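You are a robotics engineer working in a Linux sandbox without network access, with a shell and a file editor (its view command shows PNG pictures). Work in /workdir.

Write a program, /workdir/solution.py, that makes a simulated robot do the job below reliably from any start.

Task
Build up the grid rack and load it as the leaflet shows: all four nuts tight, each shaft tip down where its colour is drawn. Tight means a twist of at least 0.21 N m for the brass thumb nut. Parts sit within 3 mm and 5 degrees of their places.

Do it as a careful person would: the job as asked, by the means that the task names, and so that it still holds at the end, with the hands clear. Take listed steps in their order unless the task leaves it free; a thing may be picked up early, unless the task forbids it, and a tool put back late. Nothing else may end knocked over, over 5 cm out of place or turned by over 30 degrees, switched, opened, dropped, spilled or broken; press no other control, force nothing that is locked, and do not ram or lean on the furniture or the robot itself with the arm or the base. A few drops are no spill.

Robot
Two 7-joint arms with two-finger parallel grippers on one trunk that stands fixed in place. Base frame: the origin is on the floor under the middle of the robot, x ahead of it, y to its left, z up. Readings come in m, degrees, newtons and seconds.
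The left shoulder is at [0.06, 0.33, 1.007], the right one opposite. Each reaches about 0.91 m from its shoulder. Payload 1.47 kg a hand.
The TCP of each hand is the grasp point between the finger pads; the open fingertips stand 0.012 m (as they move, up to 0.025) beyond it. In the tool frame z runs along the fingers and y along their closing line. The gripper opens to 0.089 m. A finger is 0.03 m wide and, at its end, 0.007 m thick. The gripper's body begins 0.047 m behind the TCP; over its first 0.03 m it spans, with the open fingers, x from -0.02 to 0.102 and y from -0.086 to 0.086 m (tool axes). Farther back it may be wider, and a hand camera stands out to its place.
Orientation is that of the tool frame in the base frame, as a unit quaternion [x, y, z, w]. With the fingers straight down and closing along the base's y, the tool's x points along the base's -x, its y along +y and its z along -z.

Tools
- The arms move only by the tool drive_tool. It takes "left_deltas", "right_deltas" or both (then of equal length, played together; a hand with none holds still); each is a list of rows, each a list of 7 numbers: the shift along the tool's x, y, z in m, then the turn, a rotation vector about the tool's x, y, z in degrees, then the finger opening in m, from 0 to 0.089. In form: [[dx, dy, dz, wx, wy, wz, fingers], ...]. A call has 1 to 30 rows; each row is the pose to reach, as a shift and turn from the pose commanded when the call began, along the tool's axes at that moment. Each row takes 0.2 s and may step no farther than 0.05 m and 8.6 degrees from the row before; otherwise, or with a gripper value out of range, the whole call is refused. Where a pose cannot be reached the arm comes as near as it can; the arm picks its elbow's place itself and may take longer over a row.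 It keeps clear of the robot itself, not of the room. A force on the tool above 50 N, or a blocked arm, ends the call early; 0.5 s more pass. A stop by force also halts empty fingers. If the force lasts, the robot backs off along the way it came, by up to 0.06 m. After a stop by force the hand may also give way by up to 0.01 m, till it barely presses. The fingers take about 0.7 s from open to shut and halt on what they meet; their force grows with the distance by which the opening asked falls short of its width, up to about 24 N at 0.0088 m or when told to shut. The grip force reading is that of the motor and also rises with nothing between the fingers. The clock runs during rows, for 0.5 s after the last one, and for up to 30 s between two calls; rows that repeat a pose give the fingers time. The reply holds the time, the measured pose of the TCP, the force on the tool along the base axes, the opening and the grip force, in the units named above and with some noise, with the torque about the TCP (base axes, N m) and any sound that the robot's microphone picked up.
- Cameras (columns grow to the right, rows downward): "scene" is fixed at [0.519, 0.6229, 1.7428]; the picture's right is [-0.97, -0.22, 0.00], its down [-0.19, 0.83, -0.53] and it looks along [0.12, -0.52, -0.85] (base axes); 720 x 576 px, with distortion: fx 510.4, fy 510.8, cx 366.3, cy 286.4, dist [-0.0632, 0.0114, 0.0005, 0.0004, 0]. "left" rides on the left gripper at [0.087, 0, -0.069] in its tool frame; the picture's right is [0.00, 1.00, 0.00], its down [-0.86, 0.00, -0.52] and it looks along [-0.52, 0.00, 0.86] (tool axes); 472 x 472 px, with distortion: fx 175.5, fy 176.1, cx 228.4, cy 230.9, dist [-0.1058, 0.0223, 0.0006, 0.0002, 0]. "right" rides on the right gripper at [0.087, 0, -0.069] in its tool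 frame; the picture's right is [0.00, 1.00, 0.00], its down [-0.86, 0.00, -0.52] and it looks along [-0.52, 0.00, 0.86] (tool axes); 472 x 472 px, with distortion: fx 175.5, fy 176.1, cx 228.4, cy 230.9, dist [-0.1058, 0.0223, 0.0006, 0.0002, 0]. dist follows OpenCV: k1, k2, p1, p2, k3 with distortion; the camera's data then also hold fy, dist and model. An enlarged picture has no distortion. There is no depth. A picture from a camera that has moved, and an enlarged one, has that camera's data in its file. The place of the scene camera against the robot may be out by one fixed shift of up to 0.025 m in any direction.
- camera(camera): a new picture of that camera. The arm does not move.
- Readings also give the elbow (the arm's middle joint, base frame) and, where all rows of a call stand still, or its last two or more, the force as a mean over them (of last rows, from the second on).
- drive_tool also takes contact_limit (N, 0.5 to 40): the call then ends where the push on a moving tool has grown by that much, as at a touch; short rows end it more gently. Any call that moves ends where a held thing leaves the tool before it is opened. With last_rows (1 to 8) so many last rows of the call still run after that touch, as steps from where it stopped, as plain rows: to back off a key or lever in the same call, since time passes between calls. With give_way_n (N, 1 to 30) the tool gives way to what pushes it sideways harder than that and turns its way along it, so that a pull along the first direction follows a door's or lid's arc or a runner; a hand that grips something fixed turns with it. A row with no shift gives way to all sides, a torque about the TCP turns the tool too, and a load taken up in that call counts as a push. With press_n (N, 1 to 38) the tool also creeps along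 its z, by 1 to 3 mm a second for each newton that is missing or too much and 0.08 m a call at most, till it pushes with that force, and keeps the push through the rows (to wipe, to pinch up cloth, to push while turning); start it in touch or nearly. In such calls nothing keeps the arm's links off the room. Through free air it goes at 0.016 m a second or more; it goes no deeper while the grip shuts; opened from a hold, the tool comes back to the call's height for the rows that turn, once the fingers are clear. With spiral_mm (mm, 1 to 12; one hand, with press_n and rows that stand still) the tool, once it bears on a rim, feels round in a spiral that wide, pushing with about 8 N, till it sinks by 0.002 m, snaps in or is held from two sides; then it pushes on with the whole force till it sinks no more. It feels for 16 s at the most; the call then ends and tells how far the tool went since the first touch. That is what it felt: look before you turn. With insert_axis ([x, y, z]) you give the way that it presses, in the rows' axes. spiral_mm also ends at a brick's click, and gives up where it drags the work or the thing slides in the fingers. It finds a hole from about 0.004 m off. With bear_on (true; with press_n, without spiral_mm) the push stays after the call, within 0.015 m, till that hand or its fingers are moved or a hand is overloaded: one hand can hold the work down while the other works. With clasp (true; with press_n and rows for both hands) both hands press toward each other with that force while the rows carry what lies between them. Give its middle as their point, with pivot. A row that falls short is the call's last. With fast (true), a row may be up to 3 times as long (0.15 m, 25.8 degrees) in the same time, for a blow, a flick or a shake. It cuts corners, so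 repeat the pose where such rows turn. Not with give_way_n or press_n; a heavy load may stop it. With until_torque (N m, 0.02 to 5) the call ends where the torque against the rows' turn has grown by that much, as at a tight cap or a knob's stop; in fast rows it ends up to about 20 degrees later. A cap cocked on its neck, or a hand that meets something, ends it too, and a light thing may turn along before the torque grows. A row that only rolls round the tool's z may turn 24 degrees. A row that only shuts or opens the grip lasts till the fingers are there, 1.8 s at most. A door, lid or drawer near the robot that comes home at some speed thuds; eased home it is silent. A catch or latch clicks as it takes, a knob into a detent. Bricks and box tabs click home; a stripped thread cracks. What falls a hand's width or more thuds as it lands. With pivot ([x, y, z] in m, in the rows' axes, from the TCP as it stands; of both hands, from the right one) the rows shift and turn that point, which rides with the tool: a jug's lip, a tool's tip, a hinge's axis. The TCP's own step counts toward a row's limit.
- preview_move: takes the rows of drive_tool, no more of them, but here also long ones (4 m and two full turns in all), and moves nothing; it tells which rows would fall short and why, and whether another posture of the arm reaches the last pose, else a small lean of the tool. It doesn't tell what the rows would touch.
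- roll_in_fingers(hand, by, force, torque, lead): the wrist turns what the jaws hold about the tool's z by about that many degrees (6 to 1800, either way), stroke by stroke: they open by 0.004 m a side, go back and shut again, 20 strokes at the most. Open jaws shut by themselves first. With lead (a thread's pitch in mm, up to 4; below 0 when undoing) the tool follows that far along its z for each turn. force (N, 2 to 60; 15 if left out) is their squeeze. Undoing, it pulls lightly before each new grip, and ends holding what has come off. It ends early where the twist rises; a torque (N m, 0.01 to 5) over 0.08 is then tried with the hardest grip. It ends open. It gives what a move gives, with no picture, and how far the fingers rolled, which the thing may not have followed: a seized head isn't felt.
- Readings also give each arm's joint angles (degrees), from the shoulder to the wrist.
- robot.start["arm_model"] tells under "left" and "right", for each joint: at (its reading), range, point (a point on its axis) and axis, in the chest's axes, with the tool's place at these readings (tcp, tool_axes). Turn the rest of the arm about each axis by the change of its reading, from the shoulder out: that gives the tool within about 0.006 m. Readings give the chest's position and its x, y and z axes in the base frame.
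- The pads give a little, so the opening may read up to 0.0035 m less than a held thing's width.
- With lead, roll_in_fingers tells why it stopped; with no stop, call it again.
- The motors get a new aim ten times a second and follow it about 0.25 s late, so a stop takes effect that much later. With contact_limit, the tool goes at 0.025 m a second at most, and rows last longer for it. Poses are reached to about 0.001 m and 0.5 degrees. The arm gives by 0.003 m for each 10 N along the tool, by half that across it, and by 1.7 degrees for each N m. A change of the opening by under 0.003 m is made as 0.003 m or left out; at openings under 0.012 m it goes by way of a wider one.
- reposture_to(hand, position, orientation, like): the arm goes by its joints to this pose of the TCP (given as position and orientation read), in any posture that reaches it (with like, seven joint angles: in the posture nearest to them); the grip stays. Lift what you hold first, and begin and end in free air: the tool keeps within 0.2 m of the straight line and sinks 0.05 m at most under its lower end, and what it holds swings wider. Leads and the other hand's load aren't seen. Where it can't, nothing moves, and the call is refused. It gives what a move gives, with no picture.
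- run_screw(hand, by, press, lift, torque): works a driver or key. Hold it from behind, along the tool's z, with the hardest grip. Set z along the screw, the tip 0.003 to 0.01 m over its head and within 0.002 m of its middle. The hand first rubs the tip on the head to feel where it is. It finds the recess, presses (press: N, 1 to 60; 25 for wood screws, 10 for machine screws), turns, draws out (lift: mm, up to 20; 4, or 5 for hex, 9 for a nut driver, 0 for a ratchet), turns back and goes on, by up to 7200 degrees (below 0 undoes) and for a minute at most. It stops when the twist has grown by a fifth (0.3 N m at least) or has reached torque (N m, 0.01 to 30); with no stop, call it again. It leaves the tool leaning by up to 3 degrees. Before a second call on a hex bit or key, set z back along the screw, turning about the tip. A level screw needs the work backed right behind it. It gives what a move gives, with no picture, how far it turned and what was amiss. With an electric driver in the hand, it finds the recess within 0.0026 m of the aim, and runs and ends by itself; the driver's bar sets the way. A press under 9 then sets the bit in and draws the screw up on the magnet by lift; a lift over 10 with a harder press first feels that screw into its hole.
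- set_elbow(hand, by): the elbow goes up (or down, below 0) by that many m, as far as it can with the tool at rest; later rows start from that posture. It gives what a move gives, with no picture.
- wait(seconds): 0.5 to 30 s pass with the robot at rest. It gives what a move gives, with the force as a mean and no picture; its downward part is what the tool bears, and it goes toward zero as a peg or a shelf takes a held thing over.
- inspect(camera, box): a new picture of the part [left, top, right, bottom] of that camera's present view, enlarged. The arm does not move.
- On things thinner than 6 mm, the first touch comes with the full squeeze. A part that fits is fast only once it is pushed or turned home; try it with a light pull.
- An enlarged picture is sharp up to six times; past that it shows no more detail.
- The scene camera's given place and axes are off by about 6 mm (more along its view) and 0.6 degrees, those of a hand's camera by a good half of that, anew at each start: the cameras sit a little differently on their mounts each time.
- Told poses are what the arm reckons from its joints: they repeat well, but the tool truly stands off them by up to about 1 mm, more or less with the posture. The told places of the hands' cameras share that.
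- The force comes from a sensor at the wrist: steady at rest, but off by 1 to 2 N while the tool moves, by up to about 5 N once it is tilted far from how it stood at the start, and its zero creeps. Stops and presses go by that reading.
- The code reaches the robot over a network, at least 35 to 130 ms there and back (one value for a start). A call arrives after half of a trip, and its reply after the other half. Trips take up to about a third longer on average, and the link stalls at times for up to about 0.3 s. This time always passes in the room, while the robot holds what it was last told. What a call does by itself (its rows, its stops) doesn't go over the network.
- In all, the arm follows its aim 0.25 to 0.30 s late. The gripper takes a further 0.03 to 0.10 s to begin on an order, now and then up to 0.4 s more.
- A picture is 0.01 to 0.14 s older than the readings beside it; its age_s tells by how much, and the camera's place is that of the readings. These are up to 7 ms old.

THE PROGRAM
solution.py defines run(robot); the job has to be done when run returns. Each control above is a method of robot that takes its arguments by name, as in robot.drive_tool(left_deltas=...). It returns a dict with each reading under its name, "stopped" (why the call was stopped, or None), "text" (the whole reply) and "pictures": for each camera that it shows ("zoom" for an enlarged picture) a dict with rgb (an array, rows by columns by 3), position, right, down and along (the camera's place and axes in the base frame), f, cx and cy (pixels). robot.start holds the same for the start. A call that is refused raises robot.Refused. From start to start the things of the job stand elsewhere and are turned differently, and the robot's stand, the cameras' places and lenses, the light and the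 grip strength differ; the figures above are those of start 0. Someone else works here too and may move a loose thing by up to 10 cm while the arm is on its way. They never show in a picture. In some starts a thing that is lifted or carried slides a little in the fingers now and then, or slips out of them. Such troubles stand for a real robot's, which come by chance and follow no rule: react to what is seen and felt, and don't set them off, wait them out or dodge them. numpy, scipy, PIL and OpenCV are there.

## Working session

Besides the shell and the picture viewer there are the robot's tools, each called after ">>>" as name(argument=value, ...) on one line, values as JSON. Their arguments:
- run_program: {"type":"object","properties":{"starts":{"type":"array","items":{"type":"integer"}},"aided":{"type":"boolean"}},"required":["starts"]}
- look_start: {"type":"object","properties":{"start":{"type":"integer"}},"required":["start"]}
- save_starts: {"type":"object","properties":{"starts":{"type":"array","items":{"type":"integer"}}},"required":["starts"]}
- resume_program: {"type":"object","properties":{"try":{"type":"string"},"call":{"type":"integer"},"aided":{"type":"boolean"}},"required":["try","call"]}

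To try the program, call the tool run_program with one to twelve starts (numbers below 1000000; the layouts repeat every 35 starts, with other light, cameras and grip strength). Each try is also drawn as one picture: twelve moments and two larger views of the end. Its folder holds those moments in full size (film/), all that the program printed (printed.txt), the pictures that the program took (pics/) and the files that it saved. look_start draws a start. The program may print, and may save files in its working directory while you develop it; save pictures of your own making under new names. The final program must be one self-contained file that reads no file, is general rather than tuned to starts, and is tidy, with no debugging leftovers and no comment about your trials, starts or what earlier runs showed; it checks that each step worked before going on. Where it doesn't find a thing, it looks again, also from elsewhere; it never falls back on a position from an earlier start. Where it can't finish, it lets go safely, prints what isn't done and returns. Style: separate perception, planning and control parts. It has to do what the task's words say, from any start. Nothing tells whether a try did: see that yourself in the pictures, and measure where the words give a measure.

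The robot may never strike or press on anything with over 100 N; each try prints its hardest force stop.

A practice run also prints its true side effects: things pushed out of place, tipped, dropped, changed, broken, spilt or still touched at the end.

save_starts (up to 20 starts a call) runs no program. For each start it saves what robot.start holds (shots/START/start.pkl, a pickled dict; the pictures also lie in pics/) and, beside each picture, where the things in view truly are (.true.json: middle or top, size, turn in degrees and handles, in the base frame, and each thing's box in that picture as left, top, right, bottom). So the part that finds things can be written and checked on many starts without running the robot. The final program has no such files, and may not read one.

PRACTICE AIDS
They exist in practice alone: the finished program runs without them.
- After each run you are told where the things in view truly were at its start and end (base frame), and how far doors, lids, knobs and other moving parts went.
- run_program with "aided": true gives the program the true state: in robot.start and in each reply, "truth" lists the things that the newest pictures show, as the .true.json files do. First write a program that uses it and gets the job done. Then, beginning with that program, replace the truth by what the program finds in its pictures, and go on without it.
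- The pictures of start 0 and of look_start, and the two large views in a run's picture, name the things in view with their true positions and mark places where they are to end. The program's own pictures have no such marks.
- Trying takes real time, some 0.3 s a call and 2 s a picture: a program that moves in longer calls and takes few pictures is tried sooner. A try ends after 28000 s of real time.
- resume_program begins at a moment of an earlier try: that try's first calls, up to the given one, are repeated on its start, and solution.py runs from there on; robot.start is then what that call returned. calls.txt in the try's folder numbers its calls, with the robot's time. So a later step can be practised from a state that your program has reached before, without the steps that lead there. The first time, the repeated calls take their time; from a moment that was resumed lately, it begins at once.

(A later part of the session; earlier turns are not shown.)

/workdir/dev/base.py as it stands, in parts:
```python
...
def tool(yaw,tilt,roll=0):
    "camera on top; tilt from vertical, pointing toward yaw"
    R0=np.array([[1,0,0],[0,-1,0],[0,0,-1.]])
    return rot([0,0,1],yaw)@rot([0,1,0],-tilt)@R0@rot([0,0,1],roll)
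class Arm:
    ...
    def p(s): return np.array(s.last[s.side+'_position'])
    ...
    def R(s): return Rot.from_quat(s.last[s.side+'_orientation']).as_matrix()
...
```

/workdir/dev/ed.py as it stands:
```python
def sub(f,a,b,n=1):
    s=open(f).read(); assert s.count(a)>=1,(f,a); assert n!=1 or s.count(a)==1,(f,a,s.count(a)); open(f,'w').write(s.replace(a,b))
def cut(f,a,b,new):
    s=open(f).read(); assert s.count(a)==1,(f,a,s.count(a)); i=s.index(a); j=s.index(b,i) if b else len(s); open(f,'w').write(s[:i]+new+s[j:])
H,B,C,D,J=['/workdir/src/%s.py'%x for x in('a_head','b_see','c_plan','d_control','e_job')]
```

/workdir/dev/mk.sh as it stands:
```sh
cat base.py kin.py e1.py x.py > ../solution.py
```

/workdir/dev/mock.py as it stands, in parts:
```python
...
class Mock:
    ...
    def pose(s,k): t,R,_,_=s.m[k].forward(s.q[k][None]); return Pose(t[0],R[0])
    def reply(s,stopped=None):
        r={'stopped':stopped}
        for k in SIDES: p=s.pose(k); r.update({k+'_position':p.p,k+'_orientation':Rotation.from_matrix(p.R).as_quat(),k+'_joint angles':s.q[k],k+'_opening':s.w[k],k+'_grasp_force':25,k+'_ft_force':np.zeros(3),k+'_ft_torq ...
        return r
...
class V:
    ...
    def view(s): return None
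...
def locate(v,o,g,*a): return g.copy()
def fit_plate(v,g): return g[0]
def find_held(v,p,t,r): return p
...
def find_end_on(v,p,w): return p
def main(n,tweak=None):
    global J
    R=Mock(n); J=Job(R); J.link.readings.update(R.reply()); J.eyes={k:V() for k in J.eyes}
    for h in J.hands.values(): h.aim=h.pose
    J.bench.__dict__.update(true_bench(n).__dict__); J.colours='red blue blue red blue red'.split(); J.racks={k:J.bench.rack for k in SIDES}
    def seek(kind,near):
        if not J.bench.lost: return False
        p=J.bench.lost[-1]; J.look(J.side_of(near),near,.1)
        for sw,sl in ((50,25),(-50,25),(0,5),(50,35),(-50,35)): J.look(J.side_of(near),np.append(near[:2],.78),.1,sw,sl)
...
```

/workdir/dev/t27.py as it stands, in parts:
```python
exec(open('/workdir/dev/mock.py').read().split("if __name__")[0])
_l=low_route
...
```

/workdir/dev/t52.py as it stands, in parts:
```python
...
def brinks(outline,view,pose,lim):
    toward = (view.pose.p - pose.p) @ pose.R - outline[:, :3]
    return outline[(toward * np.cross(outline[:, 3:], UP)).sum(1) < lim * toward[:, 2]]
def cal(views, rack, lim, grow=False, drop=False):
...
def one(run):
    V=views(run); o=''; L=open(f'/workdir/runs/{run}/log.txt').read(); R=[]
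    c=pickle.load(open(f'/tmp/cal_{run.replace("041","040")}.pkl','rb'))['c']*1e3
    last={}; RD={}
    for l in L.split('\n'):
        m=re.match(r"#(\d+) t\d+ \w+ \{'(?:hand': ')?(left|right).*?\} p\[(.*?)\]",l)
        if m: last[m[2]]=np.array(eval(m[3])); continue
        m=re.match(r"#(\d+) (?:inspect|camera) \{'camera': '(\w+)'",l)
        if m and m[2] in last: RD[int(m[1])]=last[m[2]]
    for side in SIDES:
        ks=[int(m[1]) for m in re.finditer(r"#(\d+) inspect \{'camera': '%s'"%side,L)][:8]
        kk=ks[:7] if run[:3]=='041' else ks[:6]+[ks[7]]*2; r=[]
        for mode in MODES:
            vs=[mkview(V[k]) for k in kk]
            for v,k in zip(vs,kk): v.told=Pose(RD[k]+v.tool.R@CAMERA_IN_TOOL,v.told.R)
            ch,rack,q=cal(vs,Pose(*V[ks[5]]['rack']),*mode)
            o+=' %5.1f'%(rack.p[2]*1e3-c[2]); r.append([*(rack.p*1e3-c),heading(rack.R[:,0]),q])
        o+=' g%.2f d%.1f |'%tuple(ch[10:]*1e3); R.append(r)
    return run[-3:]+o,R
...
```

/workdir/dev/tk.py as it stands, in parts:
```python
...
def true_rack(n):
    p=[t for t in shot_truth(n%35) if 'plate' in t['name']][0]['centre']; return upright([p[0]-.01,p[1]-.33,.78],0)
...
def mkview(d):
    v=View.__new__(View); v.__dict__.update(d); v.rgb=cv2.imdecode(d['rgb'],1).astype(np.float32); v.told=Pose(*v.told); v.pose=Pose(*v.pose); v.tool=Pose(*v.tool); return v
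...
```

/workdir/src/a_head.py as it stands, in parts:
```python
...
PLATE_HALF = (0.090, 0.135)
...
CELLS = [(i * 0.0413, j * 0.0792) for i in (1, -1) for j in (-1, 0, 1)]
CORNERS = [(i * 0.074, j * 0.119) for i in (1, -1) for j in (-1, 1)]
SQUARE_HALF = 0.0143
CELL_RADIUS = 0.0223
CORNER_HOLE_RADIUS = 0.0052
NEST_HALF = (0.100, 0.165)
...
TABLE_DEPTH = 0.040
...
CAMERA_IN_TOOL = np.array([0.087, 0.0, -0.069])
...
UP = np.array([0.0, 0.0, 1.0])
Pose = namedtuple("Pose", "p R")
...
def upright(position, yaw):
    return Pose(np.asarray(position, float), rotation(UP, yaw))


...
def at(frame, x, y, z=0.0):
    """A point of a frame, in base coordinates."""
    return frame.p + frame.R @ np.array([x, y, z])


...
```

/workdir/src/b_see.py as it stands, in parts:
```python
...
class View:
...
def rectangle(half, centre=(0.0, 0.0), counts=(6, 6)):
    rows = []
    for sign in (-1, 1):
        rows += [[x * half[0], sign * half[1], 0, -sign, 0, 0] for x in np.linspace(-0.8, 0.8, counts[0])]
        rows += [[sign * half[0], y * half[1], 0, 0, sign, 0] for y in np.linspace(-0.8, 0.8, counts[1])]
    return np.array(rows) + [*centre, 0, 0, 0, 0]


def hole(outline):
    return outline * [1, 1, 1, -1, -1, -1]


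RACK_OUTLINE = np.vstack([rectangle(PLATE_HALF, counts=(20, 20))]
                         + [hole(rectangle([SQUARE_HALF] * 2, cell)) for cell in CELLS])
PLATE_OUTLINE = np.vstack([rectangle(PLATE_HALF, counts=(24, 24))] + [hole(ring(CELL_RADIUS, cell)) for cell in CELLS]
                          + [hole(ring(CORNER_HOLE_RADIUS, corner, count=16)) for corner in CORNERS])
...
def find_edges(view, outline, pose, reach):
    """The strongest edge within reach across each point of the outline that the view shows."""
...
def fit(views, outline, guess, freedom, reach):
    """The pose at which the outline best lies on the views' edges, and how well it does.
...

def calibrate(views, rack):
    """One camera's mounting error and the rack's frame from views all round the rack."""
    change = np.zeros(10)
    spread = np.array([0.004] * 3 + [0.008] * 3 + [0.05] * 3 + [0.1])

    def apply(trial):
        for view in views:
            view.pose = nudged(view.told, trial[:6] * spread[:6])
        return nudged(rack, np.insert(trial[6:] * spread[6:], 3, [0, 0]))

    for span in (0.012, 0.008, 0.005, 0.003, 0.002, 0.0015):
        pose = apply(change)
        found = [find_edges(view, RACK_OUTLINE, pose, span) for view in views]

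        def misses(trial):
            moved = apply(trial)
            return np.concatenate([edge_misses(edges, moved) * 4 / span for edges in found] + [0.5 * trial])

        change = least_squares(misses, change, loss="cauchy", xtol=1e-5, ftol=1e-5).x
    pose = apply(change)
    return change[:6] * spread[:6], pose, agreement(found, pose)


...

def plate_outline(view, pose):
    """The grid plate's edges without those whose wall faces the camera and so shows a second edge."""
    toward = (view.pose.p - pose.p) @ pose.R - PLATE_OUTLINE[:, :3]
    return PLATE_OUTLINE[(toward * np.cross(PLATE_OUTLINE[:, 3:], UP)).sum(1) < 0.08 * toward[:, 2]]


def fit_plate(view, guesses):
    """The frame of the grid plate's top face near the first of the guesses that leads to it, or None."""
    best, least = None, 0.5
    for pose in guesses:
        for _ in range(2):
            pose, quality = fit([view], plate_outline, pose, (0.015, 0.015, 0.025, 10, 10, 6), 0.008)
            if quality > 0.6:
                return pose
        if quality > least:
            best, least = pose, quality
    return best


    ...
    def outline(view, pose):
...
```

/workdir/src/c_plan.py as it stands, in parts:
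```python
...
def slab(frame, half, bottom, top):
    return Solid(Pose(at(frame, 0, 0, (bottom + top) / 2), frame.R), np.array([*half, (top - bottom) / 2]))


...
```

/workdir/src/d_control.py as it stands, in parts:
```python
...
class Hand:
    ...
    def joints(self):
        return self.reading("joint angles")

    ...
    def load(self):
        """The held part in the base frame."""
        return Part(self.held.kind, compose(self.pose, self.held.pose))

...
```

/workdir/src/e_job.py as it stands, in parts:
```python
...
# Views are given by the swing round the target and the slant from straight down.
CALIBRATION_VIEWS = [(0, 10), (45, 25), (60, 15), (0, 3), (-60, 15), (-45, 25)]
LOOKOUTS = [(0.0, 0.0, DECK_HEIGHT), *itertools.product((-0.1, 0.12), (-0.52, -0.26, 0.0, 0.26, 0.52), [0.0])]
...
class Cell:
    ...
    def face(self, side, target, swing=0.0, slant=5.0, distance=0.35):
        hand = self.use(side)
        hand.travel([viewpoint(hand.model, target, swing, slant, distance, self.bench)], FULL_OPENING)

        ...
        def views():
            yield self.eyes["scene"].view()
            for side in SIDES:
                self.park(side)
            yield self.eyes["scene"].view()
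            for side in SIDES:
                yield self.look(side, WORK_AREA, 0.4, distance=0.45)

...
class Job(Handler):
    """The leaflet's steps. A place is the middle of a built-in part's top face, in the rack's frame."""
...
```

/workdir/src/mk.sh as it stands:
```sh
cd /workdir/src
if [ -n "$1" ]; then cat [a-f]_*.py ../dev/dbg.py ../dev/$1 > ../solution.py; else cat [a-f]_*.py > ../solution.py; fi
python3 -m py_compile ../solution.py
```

```bash
cd /workdir; export OMP_NUM_THREADS=1; cat > dev/t53.py <<'E'
exec(open('/workdir/dev/t52.py').read().split('MODES=')[0])
np.set_printoptions(precision=2)
for run in ('040_start355','041_start355','040_start381','041_start381'):
    V=views(run); L=open(f'/workdir/runs/{run}/log.txt').read(); c=pickle.load(open(f'/tmp/cal_{run.replace("041","040")}.pkl','rb'))['c']*1e3
    last={}; RD={};Q={}
    for l in L.split('\n'):
        m=re.match(r"#(\d+) t\d+ \w+ \{'(?:hand': ')?(left|right).*?\} p\[(.*?)\] q(\[.*?\])",l)
        if m: last[m[2]]=np.array(eval(m[3])),m[4]; continue
        m=re.match(r"#(\d+) (?:inspect|camera) \{'camera': '(\w+)'",l)
        if m and m[2] in last: RD[int(m[1])],Q[int(m[1])]=last[m[2]]
    ks=[int(m[1]) for m in re.finditer(r"#(\d+) inspect \{'camera': 'left'",L)][:7]
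    print(run)
    for kk in [ks[:6],ks[:7]]+[ks[:i]+ks[i+1:7] for i in range(6)]:
        vs=[mkview(V[k]) for k in kk]
        for v,k in zip(vs,kk): v.told=Pose(RD[k]+v.tool.R@CAMERA_IN_TOOL,v.told.R)
        ch,rack,q=cal(vs,Pose(*V[ks[5]]['rack']),.08,1,0); print('  ',len(kk),rack.p*1e3-c,ch[:3]*1e3,np.degrees(ch[3:6]))
    for k in ks: print('     ',Q[k],RD[k],np.degrees(np.arccos(-V[k]['tool'][1][2,2])).round())
E
python3 dev/t53.py
```

```text
040_start355
   6 [ 0.51 -0.25 -1.06] [-3.26  3.96  5.48] [-0.16 -0.06  0.46]
   7 [ 0.44 -0.26 -0.88] [-2.31  4.36  5.44] [-0.1  -0.06 -0.08]
   6 [ 0.48 -0.28 -1.08] [-2.41  4.42  5.58] [-0.09 -0.06 -0.05]
   6 [ 0.35 -0.18 -0.67] [-2.18  4.55  5.36] [-0.08  0.   -0.35]
   6 [ 0.55 -0.49 -0.75] [-2.72  4.21  5.32] [-0.08 -0.01 -0.  ]
   6 [ 0.43 -0.26 -0.1 ] [-2.39  4.42  4.72] [-0.08 -0.02 -0.18]
   6 [ 0.39 -0.21 -0.89] [-2.37  4.55  5.54] [-0.07 -0.05 -0.09]
   6 [ 0.43 -0.19 -1.29] [-2.09  4.12  5.85] [-0.13 -0.12 -0.05]
      [-5, 11, 31, 105, -8, 41, 6] [0.62 0.07 1.02] 25.0
      [26, 19, 24, 99, -54, 59, 96] [ 0.56 -0.03  0.99] 40.0
      [30, 39, 25, 62, -45, 82, 91] [ 0.62 -0.05  1.02] 30.0
      [-8, 25, 42, 84, -21, 59, 12] [0.65 0.06 1.04] 18.0
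      [-26, 49, 58, 64, -13, 73, -66] [0.71 0.16 1.02] 30.0
      [-54, 38, 71, 102, -1, 43, -63] [0.67 0.19 0.99] 40.0
      [-35, 6, 62, 110, -9, 42, 6] [0.59 0.08 1.04] 25.0
041_start355
   6 [ 0.44  0.12 -3.38] [-3.67  4.11  8.04] [-0.12  0.08  0.03]
   7 [ 0.41  0.07 -3.55] [-4.17  3.98  7.82] [-0.15  0.28 -0.36]
   6 [ 0.45  0.07 -3.64] [-4.13  4.04  7.87] [-0.14  0.28 -0.37]
   6 [ 0.27  0.03 -4.02] [-3.97  4.    8.29] [-0.15  0.27 -0.35]
   6 [ 0.27  0.05 -3.91] [-3.91  4.07  8.12] [-0.15  0.26 -0.35]
   6 [ 0.39  0.07 -3.4 ] [-4.26  3.87  7.57] [-0.17  0.28 -0.35]
   6 [ 0.46  0.28 -3.36] [-4.34  3.98  7.6 ] [-0.15  0.27 -0.36]
   6 [ 0.59 -0.08 -2.17] [-4.03  3.4   6.25] [-0.24  0.29 -0.37]
      [-5, 10, 31, 105, -8, 41, 6] [0.62 0.08 1.03] 25.0
      [26, 19, 24, 99, -54, 59, 95] [ 0.56 -0.03  0.99] 40.0
      [30, 39, 24, 61, -46, 82, 91] [ 0.62 -0.05  1.02] 30.0
      [-9, 26, 44, 84, -22, 60, 12] [0.65 0.06 1.04] 18.0
      [-26, 49, 58, 63, -13, 73, -66] [0.71 0.16 1.02] 30.0
      [-10, 18, 15, 100, 41, 52, -89] [0.67 0.18 0.99] 40.0
      [-11, -8, 12, 121, 3, 43, -2] [0.59 0.31 1.05] 24.0
040_start381
   6 [ 0.07 -0.61 -0.37] [-0.2  -1.69  1.31] [ 0.42 -0.54  0.01]
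   7 [ 0.06 -0.67 -0.24] [-1.18 -1.44  1.29] [ 0.46 -0.54  0.63]
   6 [ 0.07 -0.63 -0.37] [-1.04 -1.13  1.51] [ 0.51 -0.53  0.52]
   6 [ 0.14 -0.68  0.03] [-1.29 -1.6   0.98] [ 0.44 -0.6   0.87]
   6 [-0.01 -0.79 -0.28] [-1.13 -1.58  1.4 ] [ 0.46 -0.51  0.58]
   6 [ 0.06 -0.68  0.57] [-1.4  -1.82  0.3 ] [ 0.41 -0.52  0.68]
   6 [-0.01 -0.64 -0.39] [-1.24 -1.18  1.52] [ 0.5  -0.56  0.72]
   6 [ 0.03 -0.62 -0.58] [-1.31 -1.36  1.59] [ 0.47 -0.55  0.69]
      [-7, 6, 29, 110, -5, 40, 4] [0.62 0.12 1.02] 25.0
      [18, 14, 29, 106, -54, 58, 98] [0.56 0.01 0.99] 40.0
      [21, 32, 30, 74, -46, 79, 95] [ 0.61 -0.01  1.01] 30.0
      [-16, 19, 44, 93, -16, 56, 10] [0.64 0.11 1.04] 18.0
      [-37, 42, 59, 77, -7, 67, -68] [0.69 0.21 1.02] 30.0
      [-13, 13, 12, 106, 44, 52, -92] [0.65 0.23 0.99] 40.0
      [2, -1, 19, 114, 1, 41, -1] [0.59 0.12 1.04] 25.0
041_start381
   6 [-0.11 -0.7  -1.77] [ 0.27 -1.78  2.62] [ 0.39 -0.54 -0.17]
   7 [-0.1  -0.73 -1.86] [-1.01 -1.72  2.53] [ 0.4  -0.4   0.11]
   6 [-0.11 -0.71 -1.83] [-0.95 -1.67  2.5 ] [ 0.41 -0.41  0.11]
   6 [-0.09 -0.8  -2.26] [-1.07 -1.82  2.94] [ 0.4  -0.39  0.12]
   6 [-0.13 -0.65 -1.88] [-0.96 -1.77  2.5 ] [ 0.38 -0.41  0.09]
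   6 [-0.11 -0.72 -1.94] [-1.  -1.7  2.6] [ 0.4 -0.4  0.1]
   6 [-0.13 -0.73 -1.86] [-1.01 -1.44  2.59] [ 0.44 -0.4   0.11]
   6 [-0.12 -0.78 -1.51] [-0.95 -1.17  2.31] [ 0.48 -0.41  0.12]
      [-8, 6, 30, 110, -5, 40, 3] [0.62 0.12 1.03] 25.0
      [18, 15, 29, 105, -55, 59, 98] [0.56 0.01 0.99] 40.0
      [21, 32, 30, 73, -46, 79, 95] [ 0.61 -0.01  1.02] 30.0
      [-16, 19, 44, 93, -17, 56, 10] [0.64 0.11 1.04] 18.0
      [-37, 42, 60, 76, -8, 68, -68] [0.69 0.21 1.02] 30.0
      [-13, 14, 12, 106, 44, 53, -93] [0.65 0.23 0.99] 40.0
      [-17, -11, 14, 125, 4, 41, -3] [0.58 0.35 1.05] 25.0
```

```bash
cd /workdir; export OMP_NUM_THREADS=1; cat > /tmp/e.py <<'E'
exec(open('/workdir/dev/ed.py').read())
sub(J,"CALIBRATION_VIEWS = [(0, 10), (45, 25), (60, 15), (0, 3), (-60, 15), (-45, 25)]","CALIBRATION_VIEWS = [(0, 10), (20, 45), (45, 25), (60, 15), (0, 3), (-60, 15), (-45, 25), (-20, 45)]")
sub(B,'''RACK_OUTLINE = np.vstack([rectangle(PLATE_HALF, counts=(20, 20))]
                         + [hole(rectangle([SQUARE_HALF] * 2, cell)) for cell in CELLS])''','''RACK_OUTLINE = np.vstack([rectangle(np.subtract(PLATE_HALF, BEVEL), counts=(20, 20))]
                         + [hole(rectangle([SQUARE_HALF + BEVEL] * 2, cell)) for cell in CELLS])''')
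sub(H,"SQUARE_HALF = 0.0143\n","SQUARE_HALF = 0.0143\nBEVEL = 0.0005\n")
sub(B,'''def calibrate(views, rack):''','''def brinks(outline, view, pose):
    """A plate's edges without those whose wall faces the camera and so shows a second edge."""
    toward = (view.pose.p - pose.p) @ pose.R - outline[:, :3]
    return outline[(toward * np.cross(outline[:, 3:], UP)).sum(1) < 0.08 * toward[:, 2]]


def calibrate(views, rack):''')
sub(B,"found = [find_edges(view, RACK_OUTLINE, pose, span) for view in views]","found = [find_edges(view, brinks(RACK_OUTLINE, view, pose), pose, span) for view in views]")
cut(B,"def plate_outline(view, pose):","def fit_plate(","")
sub(B,"pose, quality = fit([view], plate_outline, pose, (0.015, 0.015, 0.025, 10, 10, 6), 0.008)","pose, quality = fit([view], functools.partial(brinks, PLATE_OUTLINE), pose, (0.015, 0.015, 0.025, 10, 10, 6), 0.008)")
E
python3 /tmp/e.py; grep -n plate_outline src/*.py
cat > dev/t54.py <<'E'
exec(open('/workdir/dev/mock.py').read().split('def main(')[0])
seen=set()
for n in range(35):
    r=true_rack(n); key=tuple((r.p*100).round())
    if key in seen: continue
    seen.add(key); R=Mock(n); J=Job(R); J.link.readings.update(R.reply()); J.eyes={k:V() for k in J.eyes}
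    for h in J.hands.values(): h.aim=h.pose
    J.bench.rack=r; J.bench.fixtures["unseen"] = [slab(r, (0.25, 0.55), -TABLE_DEPTH, 0.13)]; o=str(r.p[:2])
    for side in ('right','left'):
        o+='\n   '
        for sw,sl in CALIBRATION_VIEWS:
            J.face(side,r.p,sw,sl); h=J.hands[side]
            if sl>40: o+=' %s tilt %.0f z %.2f'%(h.joints.round().astype(int).tolist(),np.degrees(np.arccos(-h.pose.R[2,2])),h.pose.p[2])
        J.face(side, J.bench.at(-0.02, 0.28 if side == "left" else -0.28, -0.03), slant=10, distance=0.4)
    print(o,'reposts',R.rep)
E
time python3 dev/t54.py; (cat dev/y.py; echo "CAP[0]=60") > dev/y2.py; sh src/mk.sh y2.py
```

```text
[0.72 0.08]
    [15, 0, 4, 130, 101, 29, -121] tilt 60 z 0.98 [49, 0, -4, 130, -101, 29, 121] tilt 60 z 0.98
    [-41, -45, 74, 154, -20, -10, 68] tilt 60 z 0.98 [-21, -14, 23, 144, 101, 37, -120] tilt 60 z 0.98 reposts 8
[ 0.77 -0.02]
    [8, 0, 2, 131, 101, 29, -121] tilt 60 z 0.98 [39, 0, -2, 131, -101, 29, 121] tilt 60 z 0.98
    [49, 3, -10, 127, -101, 28, 120] tilt 60 z 0.98 [9, 3, 4, 127, 101, 28, -120] tilt 60 z 0.98 reposts 10
[0.72 0.03]
    [103, -43, -83, 145, 17, -10, -65] tilt 60 z 0.98 [46, -4, -3, 135, -101, 30, 121] tilt 60 z 0.98
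    [-42, -44, 78, 150, -18, -10, 66] tilt 60 z 0.98 [-22, -10, 30, 141, 102, 36, -120] tilt 60 z 0.98 reposts 8
[ 0.72 -0.02]
    [93, -44, -78, 149, 21, -10, -69] tilt 60 z 0.98 [71, -9, -29, 140, -102, 35, 121] tilt 60 z 0.98
    [-45, -43, 81, 146, -23, -10, 70] tilt 60 z 0.98 [16, -5, -2, 136, 101, 30, -122] tilt 60 z 0.98 reposts 9
[0.77 0.08]
    [11, 8, 7, 122, 100, 27, -119] tilt 60 z 0.98 [57, 8, -16, 122, -99, 26, 119] tilt 60 z 0.98
    [-56, -43, 82, 145, -23, -10, 70] tilt 60 z 0.98 [3, -4, 2, 135, 101, 30, -122] tilt 60 z 0.98 reposts 9
[0.72 0.13]
    [13, 5, 10, 125, 100, 27, -120] tilt 60 z 0.98 [59, 5, -12, 125, -100, 27, 120] tilt 60 z 0.98
    [28, -16, 6, 147, -98, 31, 121] tilt 60 z 0.98 [-13, -16, 11, 147, 99, 35, -120] tilt 60 z 0.98 reposts 8
Traceback (most recent call last):
  File "/workdir/dev/t54.py", line 4, in <module>
    r=true_rack(n); key=tuple((r.p*100).round())
  File "<string>", line 16, in true_rack
IndexError: list index out of range

real	0m17.223s
user	0m16.942s
sys	0m0.241s
```

```bash
cd /workdir; export OMP_NUM_THREADS=1; cat > dev/t54.py <<'E'
exec(open('/workdir/dev/mock.py').read().split('def main(')[0])
OLD=[(0, 10,.35), (45, 25,.35), (60, 15,.35), (0, 3,.35), (-60, 15,.35), (-45, 25,.35)]
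for VIEWS in ([(0, 10,.35), (45, 25,.35), (60, 15,.35), (0, 3,.35), (-60, 15,.35), (-45, 25,.35),(-30,42,.25),(30,42,.25)],[(0, 10,.35), (45, 25,.35), (60, 15,.35), (0, 3,.35), (-60, 15,.35), (-45, 25,.35),(0,42,.25)],OLD):
  for x,y in ((.72,-.02),(.72,.13),(.77,-.02),(.77,.13),(.72,.03),(.77,.08)):
    r=upright([x,y,.78],0); R=Mock(0); J=Job(R); J.link.readings.update(R.reply()); J.eyes={k:V() for k in J.eyes}
    for h in J.hands.values(): h.aim=h.pose
    J.bench.rack=r; J.bench.fixtures["unseen"] = [slab(r, (0.25, 0.55), -TABLE_DEPTH, 0.13)]; o=str(r.p[:2])
    for side in ('right','left'):
        for sw,sl,d in VIEWS:
            J.face(side,r.p,sw,sl,d); h=J.hands[side]
            if sl>40: o+=' %s t%.0f z%.2f'%(str(h.joints.round().astype(int).tolist()[2:]).replace(' ',''),np.degrees(np.arccos(-h.pose.R[2,2])),h.pose.p[2])
        J.face(side, J.bench.at(-0.02, 0.28 if side == "left" else -0.28, -0.03), slant=10, distance=0.4)
    print(o,'reposts',R.rep)
E
time python3 dev/t54.py
```

```text
[ 0.72 -0.02] [-15,121,-83,35,112] t57 z0.98 [20,121,83,35,-112] t57 z0.98 [26,117,80,32,-111] t57 z0.98 [-21,117,-81,33,111] t57 z0.98 reposts 5
[0.72 0.13] [-67,110,-30,11,79] t57 z0.98 [35,106,68,25,-102] t57 z0.98 [20,128,85,38,-115] t57 z0.98 [-6,128,-85,38,115] t57 z0.98 reposts 5
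[ 0.77 -0.02] [-33,112,-75,28,107] t57 z0.98 [27,112,76,30,-108] t57 z0.98 [34,108,71,27,-105] t57 z0.98 [-32,108,-72,27,105] t57 z0.98 reposts 5
[0.77 0.13] [-66,101,5,12,52] t57 z0.98 [39,97,55,22,-93] t57 z0.98 [15,119,83,35,-112] t57 z0.98 [-20,119,-82,34,112] t57 z0.98 reposts 4
[0.72 0.03] [-22,116,-80,33,110] t57 z0.98 [28,116,79,32,-110] t57 z0.98 [22,122,83,35,-113] t57 z0.98 [-15,122,-83,36,113] t57 z0.98 reposts 5
[0.77 0.08] [-67,108,-14,10,67] t57 z0.98 [37,103,63,24,-99] t57 z0.98 [27,116,79,32,-110] t57 z0.98 [-22,116,-80,33,110] t57 z0.98 reposts 4
[ 0.72 -0.02] [0,143,0,-25,0] t57 z0.98 [0,139,0,-24,0] t57 z0.98 reposts 6
[0.72 0.13] [-40,123,-41,-23,45] t57 z0.98 [0,151,0,-26,0] t57 z0.98 reposts 4
[ 0.77 -0.02] [-67,127,-52,-31,61] t57 z0.98 [0,130,0,-21,0] t57 z0.98 reposts 3
[0.77 0.13] [0,117,1,-17,-1] t57 z0.98 [70,138,38,-29,-42] t57 z0.98 reposts 3
[0.72 0.03] [0,138,0,-24,0] t57 z0.98 [0,144,0,-25,0] t57 z0.98 reposts 6
[0.77 0.08] [-24,122,-29,-20,31] t57 z0.98 [0,138,0,-24,0] t57 z0.98 reposts 5
[ 0.72 -0.02] reposts 2
[0.72 0.13] reposts 2
[ 0.77 -0.02] reposts 1
[0.77 0.13] reposts 1
[0.72 0.03] reposts 2
[0.77 0.08] reposts 2
real	0m20.699s
user	0m20.395s
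sys	0m0.254s
```

```bash
cd /workdir; grep -n "CALIBRATION_VIEWS" -n src/*.py; grep -n -B6 -A8 "^CALIBRATION_VIEWS" src/*.py; grep -n -A60 "def calibrate" src/e_job.py src/d_control.py | head -150
```

```text
src/e_job.py:6:CALIBRATION_VIEWS = [(0, 10), (20, 45), (45, 25), (60, 15), (0, 3), (-60, 15), (-45, 25), (-20, 45)]
src/e_job.py:86:        for swing, slant in CALIBRATION_VIEWS:
src/e_job.py-1-# ---------------------------------------------------------------------------
src/e_job.py-2-# The job
src/e_job.py-3-# ---------------------------------------------------------------------------
src/e_job.py-4-WORK_AREA = np.array([0.72, 0.0, 0.78])
src/e_job.py-5-# Views are given by the swing round the target and the slant from straight down.
src/e_job.py:6:CALIBRATION_VIEWS = [(0, 10), (20, 45), (45, 25), (60, 15), (0, 3), (-60, 15), (-45, 25), (-20, 45)]
src/e_job.py-7-LOOKOUTS = [(0.0, 0.0, DECK_HEIGHT), *itertools.product((-0.1, 0.12), (-0.52, -0.26, 0.0, 0.26, 0.52), [0.0])]
src/e_job.py-8-PLATE_SLOPES = [(x, y) for y in (0, 14, -14, 28, -28) for x in (0, -13, -26, -39, -52, 13, 26, 39)]
src/e_job.py-9-TRIES = 10
src/e_job.py-10-NUMERICAL_ERRORS = (ValueError, IndexError, np.linalg.LinAlgError, cv2.error)
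src/e_job.py-11-
src/e_job.py-12-
src/e_job.py-13-class Cell:
src/e_job.py-14-    """The robot at its bench: looking round, and keeping track of the things."""
src/e_job.py:83:    def calibrate(self, side):
src/e_job.py-84-        """Measures the rack, and how the hand's camera sits, from all round. A look past the rack shows the camera's roll."""
src/e_job.py-85-        rack, views = None, []
src/e_job.py-86-        for swing, slant in CALIBRATION_VIEWS:
src/e_job.py-87-            views.append(self.look(side, self.bench.rack.p, 0.17, swing, slant))
src/e_job.py-88-            rack = rack or find_rack(views[-1], self.bench.rack.p, (0.05, 0.05), 0.04,
src/e_job.py-89-                                     heading(self.bench.rack.R[:, 0]) + np.arange(-8, 9, 4))
src/e_job.py-90-            self.bench.rack = rack or self.bench.rack
src/e_job.py-91-        self.face(side, self.bench.at(-0.02, 0.28 if side == "left" else -0.28, -0.03), slant=10, distance=0.4)
src/e_job.py-92-        views.append(self.eyes[side].zoom(self.bench.rack.p, 0.17))
src/e_job.py-93-        mount, rack, quality = calibrate(views, self.bench.rack)
src/e_job.py-94-        if quality < 0.4:
src/e_job.py-95-            raise Failure(f"the {side} camera did not make out the rack")
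src/e_job.py-96-        eye = self.eyes[side]
src/e_job.py-97-        eye.mount, eye.cast = mount, eye.cast * colour_cast(views, rack)
src/e_job.py-98-        self.racks[side] = self.bench.rack = rack
src/e_job.py-99-
src/e_job.py-100-    def read_leaflet(self, side):
src/e_job.py-101-        """Reads the colours from the leaflet's view from above, and notes where its board stands."""
src/e_job.py-102-        eye = self.eyes[side]
src/e_job.py-103-        self.face(side, self.bench.at(0.25, -0.1, 0), slant=40, distance=0.45)
src/e_job.py-104-        for y, x in itertools.product((-0.15, -0.35, 0.05, 0.25, 0.45), (0.25, 0.12)):
src/e_job.py-105-            view = eye.zoom(self.bench.at(x, y, 0.02), 0.17)
src/e_job.py-106-            found = find_map(view)
src/e_job.py-107-            if found:
src/e_job.py-108-                view = eye.zoom(view.at_height(found[1], self.bench.table + MAP_HEIGHT).mean(0), 0.07)
src/e_job.py-109-                again = find_map(view)
src/e_job.py-110-                if again and again[0] == found[0]:
src/e_job.py-111-                    self.colours = again[0]
src/e_job.py-112-                    board = leaflet_frame(view, again[1], self.bench.table)
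src/e_job.py-113-                    self.bench.fixtures["leaflet"] = [slab(board, LEAFLET_HALF, -0.01, 0.004)]
src/e_job.py-114-                    return
src/e_job.py-115-
src/e_job.py-116-    def scan(self, side):
src/e_job.py-117-        """Looks over the rack and over one side of it for the parts as they are laid out."""
src/e_job.py-118-        bench = self.bench
src/e_job.py-119-        for y in (0.0, 0.32 if side == "left" else -0.32):
src/e_job.py-120-            middle = bench.at(-0.02, y, -0.03)
src/e_job.py-121-            view = self.look(side, middle, 0.27, slant=10, distance=0.4)
src/e_job.py-122-            bench.enter(find_nuts(view, bench.table))
src/e_job.py-123-            if y < 0:
src/e_job.py-124-                bench.enter(find_shafts(view, bench.rack.p[2]))
src/e_job.py-125-            if y > 0:
src/e_job.py-126-                tops = np.append(middle[:2], bench.table + SPACER_STAND_HEIGHT + SPACER_LENGTH)
src/e_job.py-127-                bench.enter(find_spacers(view, tops, (0.27, 0.27)))
src/e_job.py-128-                plate = find_plate(view, bench.rack, np.append(middle[:2], bench.table), (0.15, 0.15), [PLATE_STAND_HEIGHT + PLATE_THICKNESS])
src/e_job.py-129-                bench.loose += [] if plate is None else [Part(PLATE, plate)]
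src/e_job.py-130-
src/e_job.py-131-    def triangulate(self, kind, centre, radius, slant):
src/e_job.py-132-        """The likeliest unknown round part of a kind that views from three sides show near centre, after its quality."""
src/e_job.py-133-        bench, side = self.bench, self.side_of(centre)
src/e_job.py-134-
src/e_job.py-135-        def unexplained(view):
src/e_job.py-136-            return [seen for seen in sightings(view, kind, centre, radius, bench.table) if not bench.explains(seen, kind)][:6]
src/e_job.py-137-
src/e_job.py-138-        views, candidates = [self.look(side, centre, radius)], []
src/e_job.py-139-        first = unexplained(views[0])
src/e_job.py-140-        if first:
src/e_job.py-141-            views += [self.look(side, centre, radius, swing, slant) for swing in (50, -50)]
src/e_job.py-142-            for sighting in itertools.chain(first, (seen for view in views[1:] for seen in unexplained(view)[:2])):
src/e_job.py-143-                candidates += measure(views, kind, sighting, bench.table)
```

```bash
cd /workdir; cat src/mk.sh; cat dev/y2.py; wc -l src/*.py
```

```text
cd /workdir/src
if [ -n "$1" ]; then cat [a-f]_*.py ../dev/dbg.py ../dev/$1 > ../solution.py; else cat [a-f]_*.py > ../solution.py; fi
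python3 -m py_compile ../solution.py
import traceback
def fmt(x):
    if isinstance(x,Part): return '%s%s ax%s'%(x.kind.name[:5],(x.middle*1e3).round(1).tolist(),x.pose.R[:,2].round(3).tolist())
    if isinstance(x,Kind): return x.name
    if isinstance(x,Grip): return 'G(%s %s sp%.1f m%.1f)'%(x.side,fmt(x.pose),x.space*1e3,x.merit)
    if isinstance(x,Pose): return 'P(%s z%s)'%((x.p*1e3).round(1).tolist(),x.R[:,2].round(3).tolist())
    if isinstance(x,np.ndarray): return str((x*1e3).round(1).tolist()) if x.size<=9 else 'arr'
    if isinstance(x,(list,tuple)): return '['+' '.join(fmt(y) for y in x[:6])+']'
    if isinstance(x,(float,np.floating)): return '%.4g'%x
    if isinstance(x,(str,int,type(None),np.bool_)): return str(x)
    return type(x).__name__
DEPTH=[0]
def spy(owner,name,top=False,args=True):
    g=globals(); f=g[name] if owner is None else getattr(owner,name)
    def w(*a,**k):
        if top: dbg('==',name,fmt([x for x in a[1:] if not isinstance(x,list)]))
        DEPTH[0]+=owner is None; t0=time.process_time()
        try: r=f(*a,**k)
        except Failure as e:
            if top and not getattr(e,'told',0): dbg('!!',name,e); e.told=1
            raise
        except Exception as e:
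            if not getattr(e,'told',0): dbg('!! BUG',traceback.format_exc()); print('BUG',JOB.link.robot.n,name,repr(e)); e.told=1
            raise
        finally: DEPTH[0]-=owner is None
        if DEPTH[0]==0 and not top: dbg('>>',name,fmt([x for x in a if isinstance(x,(Pose,Part,Kind)) or (isinstance(x,np.ndarray) and x.size==3)]) if args else '','->',fmt(r).replace(', ',','),'%.1fs'%(time.process_time()-t0))
        return r
    if owner is None: g[name]=w
    else: setattr(owner,name,w)
def eyed(name):
    f=getattr(Eye,name)
    def w(s,*a):
        v=f(s,*a); n=s.link.robot.n; T=s.link.readings.get('truth') or []
        d=dict(v.__dict__,rgb=cv2.imencode('.png',v.rgb.clip(0,255).astype(np.uint8))[1],told=tuple(v.told),pose=tuple(v.pose),tool=tuple(s.carrier()),truth=T,args=a,rack=tuple(JOB.bench.rack))
        with open('views.pkl','ab') as o: pickle.dump((n,d),o)
        if a and a[1]<.12:
            for t in T:
                if np.linalg.norm(np.array(t['centre'])[:2]-a[0][:2])<.025: dbg('   T',t['name'][-9:],t['centre'],'yaw',t['yaw'],'tilt',t['tilt'],t['foot_top_z'])
        return v
    setattr(Eye,name,w)
def snap(n):
    b=JOB.bench; P=lambda L:[(p.kind.name,tuple(p.pose)) for p in L]
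    with open('bench.pkl','ab') as o: pickle.dump((n,dict(rack=tuple(b.rack),loose=P(b.loose),built=P(b.built),lost=P(b.lost),fix={k:[(tuple(s.frame),s.half) for s in v] for k,v in b.fixtures.items()},joints={s:h.joints for s,h in JOB.hands.items()})),o)
def tweak(): pass
def run(robot):
    global JOB
    for n in 'find_axis locate find_top refit measure find_held find_swung find_end_on fit_plate find_plate find_spacers find_nuts find_shafts calibrate turning_stroke plate_pitch leaflet_frame handover'.split(): spy(None,n,args=n in('locate','find_top','refit'))
    for n in 'survey install free_nuts drag present restore_plate pick rearrange put_down unload seek tighten pass_shaft insert_shaft centre_shaft thread_plate review'.split(): spy(Job,n,True)
    for n in 'arrived examine workable shaft_offsets'.split(): spy(Job,n,args=False)
    eyed('zoom'); eyed('view')
    for n in 'install','rearrange','seek':
        def mk(f):
            def w(*a): snap(JOB.link.robot.n); return f(*a)
            return w
        setattr(Job,n,mk(getattr(Job,n)))
    import builtins; globals()['print']=lambda *a,**k: builtins.print(*a,**k) if 'file' in k else builtins.print(' '.join(map(str,a))[:400 if 'Traceback' in str(a) or 'line' in str(a) else 70])
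    import os; dbg('cwd',os.getcwd()); tweak()
    JOB=Job(Log(robot))
    try: JOB.work(); print('end',len(JOB.bench.built))
    except Exception: print(traceback.format_exc()[-400:]); dbg(traceback.format_exc())
_in=Spanner.inch
def _inch(s):
    o=[]
    try:
        for t in _in(s): o.append(round(t*100)); yield t
    finally: dbg('TW',s.half,s.stroke.tilt,np.round(s.idle,2),o)
Spanner.inch=_inch
_ni=Spanner.nip
def _nip(s): dbg('NIP'); _ni(s)
Spanner.nip=_nip
CAP[0]=60
   217 src/a_head.py
   670 src/b_see.py
   935 src/c_plan.py
   368 src/d_control.py
   770 src/e_job.py
  2960 total
```

```bash
cd /workdir; sed -n 13,100p src/e_job.py; cat dev/t54.py
```

```text
class Cell:
    """The robot at its bench: looking round, and keeping track of the things."""

    def __init__(self, robot):
        self.link = Link(robot)
        self.bench = Bench(upright(WORK_AREA, 0.0))
        self.bench.fixtures["unseen"] = [slab(self.bench.rack, (0.3, 0.7), -TABLE_DEPTH, 0.17)]
        self.hands = {side: Hand(self.link, side, self.bench) for side in SIDES}
        self.models = [hand.model for hand in self.hands.values()]
        self.eyes = {name: Eye(self.link, name, self.hands) for name in (*SIDES, "scene")}
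        self.racks = {}
        self.colours = None
        self.finds, self.blind_spots, self.balked = [], [], []
        self.drags_left = 30
        self.seats = None

    def park(self, side):
        hand, aside = self.hands[side], 1 if side == "left" else -1
        rest = tool_at(hand.model.shoulder + [0.32, aside * 0.14, 0.11], aside * 20, 15)
        if np.linalg.norm(hand.pose.p - rest.p) > 0.02:
            hand.travel([rest])

    def use(self, side):
        """The hand of one side, with the other out of its way and the rack as this arm measures it."""
        self.park(opposite(side))
        self.bench.rack = self.racks.get(side, self.bench.rack)
        return self.hands[side]

    def side_of(self, point):
        return "left" if point[1] > 0 else "right"

    def face(self, side, target, swing=0.0, slant=5.0, distance=0.35):
        hand = self.use(side)
        hand.travel([viewpoint(hand.model, target, swing, slant, distance, self.bench)], FULL_OPENING)

    def look(self, side, target, radius, swing=0.0, slant=5.0, distance=0.35):
        self.face(side, target, swing, slant, distance)
        return self.eyes[side].zoom(target, radius)

    def survey(self):
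        self.bench.loose = []
        self.spot_rack()
        for side in reversed(SIDES):
            self.calibrate(side)
            self.scan(side)
            if self.colours is None:
                self.read_leaflet(side)
        if self.colours is None:
            raise Failure("the leaflet could not be read")
        self.bench.enter_holders()
        del self.bench.fixtures["unseen"]

    def spot_rack(self):
        """Finds the rack roughly: with the scene camera, past the parked arms, then with the hands' cameras."""
        def views():
            yield self.eyes["scene"].view()
            for side in SIDES:
                self.park(side)
            yield self.eyes["scene"].view()
            for side in SIDES:
                yield self.look(side, WORK_AREA, 0.4, distance=0.45)

        for view in views():
            rack = find_rack(view, WORK_AREA, (0.25, 0.45), 0.12, np.arange(-44, 45, 4))
            if rack is not None:
                self.bench.rack = rack
                self.bench.fixtures["unseen"] = [slab(rack, (0.25, 0.55), -TABLE_DEPTH, 0.13)]
                return
        raise Failure("the rack was not found")

    def calibrate(self, side):
        """Measures the rack, and how the hand's camera sits, from all round. A look past the rack shows the camera's roll."""
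        rack, views = None, []
        for swing, slant in CALIBRATION_VIEWS:
            views.append(self.look(side, self.bench.rack.p, 0.17, swing, slant))
            rack = rack or find_rack(views[-1], self.bench.rack.p, (0.05, 0.05), 0.04,
                                     heading(self.bench.rack.R[:, 0]) + np.arange(-8, 9, 4))
            self.bench.rack = rack or self.bench.rack
        self.face(side, self.bench.at(-0.02, 0.28 if side == "left" else -0.28, -0.03), slant=10, distance=0.4)
        views.append(self.eyes[side].zoom(self.bench.rack.p, 0.17))
        mount, rack, quality = calibrate(views, self.bench.rack)
        if quality < 0.4:
            raise Failure(f"the {side} camera did not make out the rack")
        eye = self.eyes[side]
        eye.mount, eye.cast = mount, eye.cast * colour_cast(views, rack)
        self.racks[side] = self.bench.rack = rack

    def read_leaflet(self, side):
exec(open('/workdir/dev/mock.py').read().split('def main(')[0])
OLD=[(0, 10,.35), (45, 25,.35), (60, 15,.35), (0, 3,.35), (-60, 15,.35), (-45, 25,.35)]
for VIEWS in ([(0, 10,.35), (45, 25,.35), (60, 15,.35), (0, 3,.35), (-60, 15,.35), (-45, 25,.35),(-30,42,.25),(30,42,.25)],[(0, 10,.35), (45, 25,.35), (60, 15,.35), (0, 3,.35), (-60, 15,.35), (-45, 25,.35),(0,42,.25)],OLD):
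  for x,y in ((.72,-.02),(.72,.13),(.77,-.02),(.77,.13),(.72,.03),(.77,.08)):
    r=upright([x,y,.78],0); R=Mock(0); J=Job(R); J.link.readings.update(R.reply()); J.eyes={k:V() for k in J.eyes}
    for h in J.hands.values(): h.aim=h.pose
    J.bench.rack=r; J.bench.fixtures["unseen"] = [slab(r, (0.25, 0.55), -TABLE_DEPTH, 0.13)]; o=str(r.p[:2])
    for side in ('right','left'):
        for sw,sl,d in VIEWS:
            J.face(side,r.p,sw,sl,d); h=J.hands[side]
            if sl>40: o+=' %s t%.0f z%.2f'%(str(h.joints.round().astype(int).tolist()[2:]).replace(' ',''),np.degrees(np.arccos(-h.pose.R[2,2])),h.pose.p[2])
        J.face(side, J.bench.at(-0.02, 0.28 if side == "left" else -0.28, -0.03), slant=10, distance=0.4)
    print(o,'reposts',R.rep)
```

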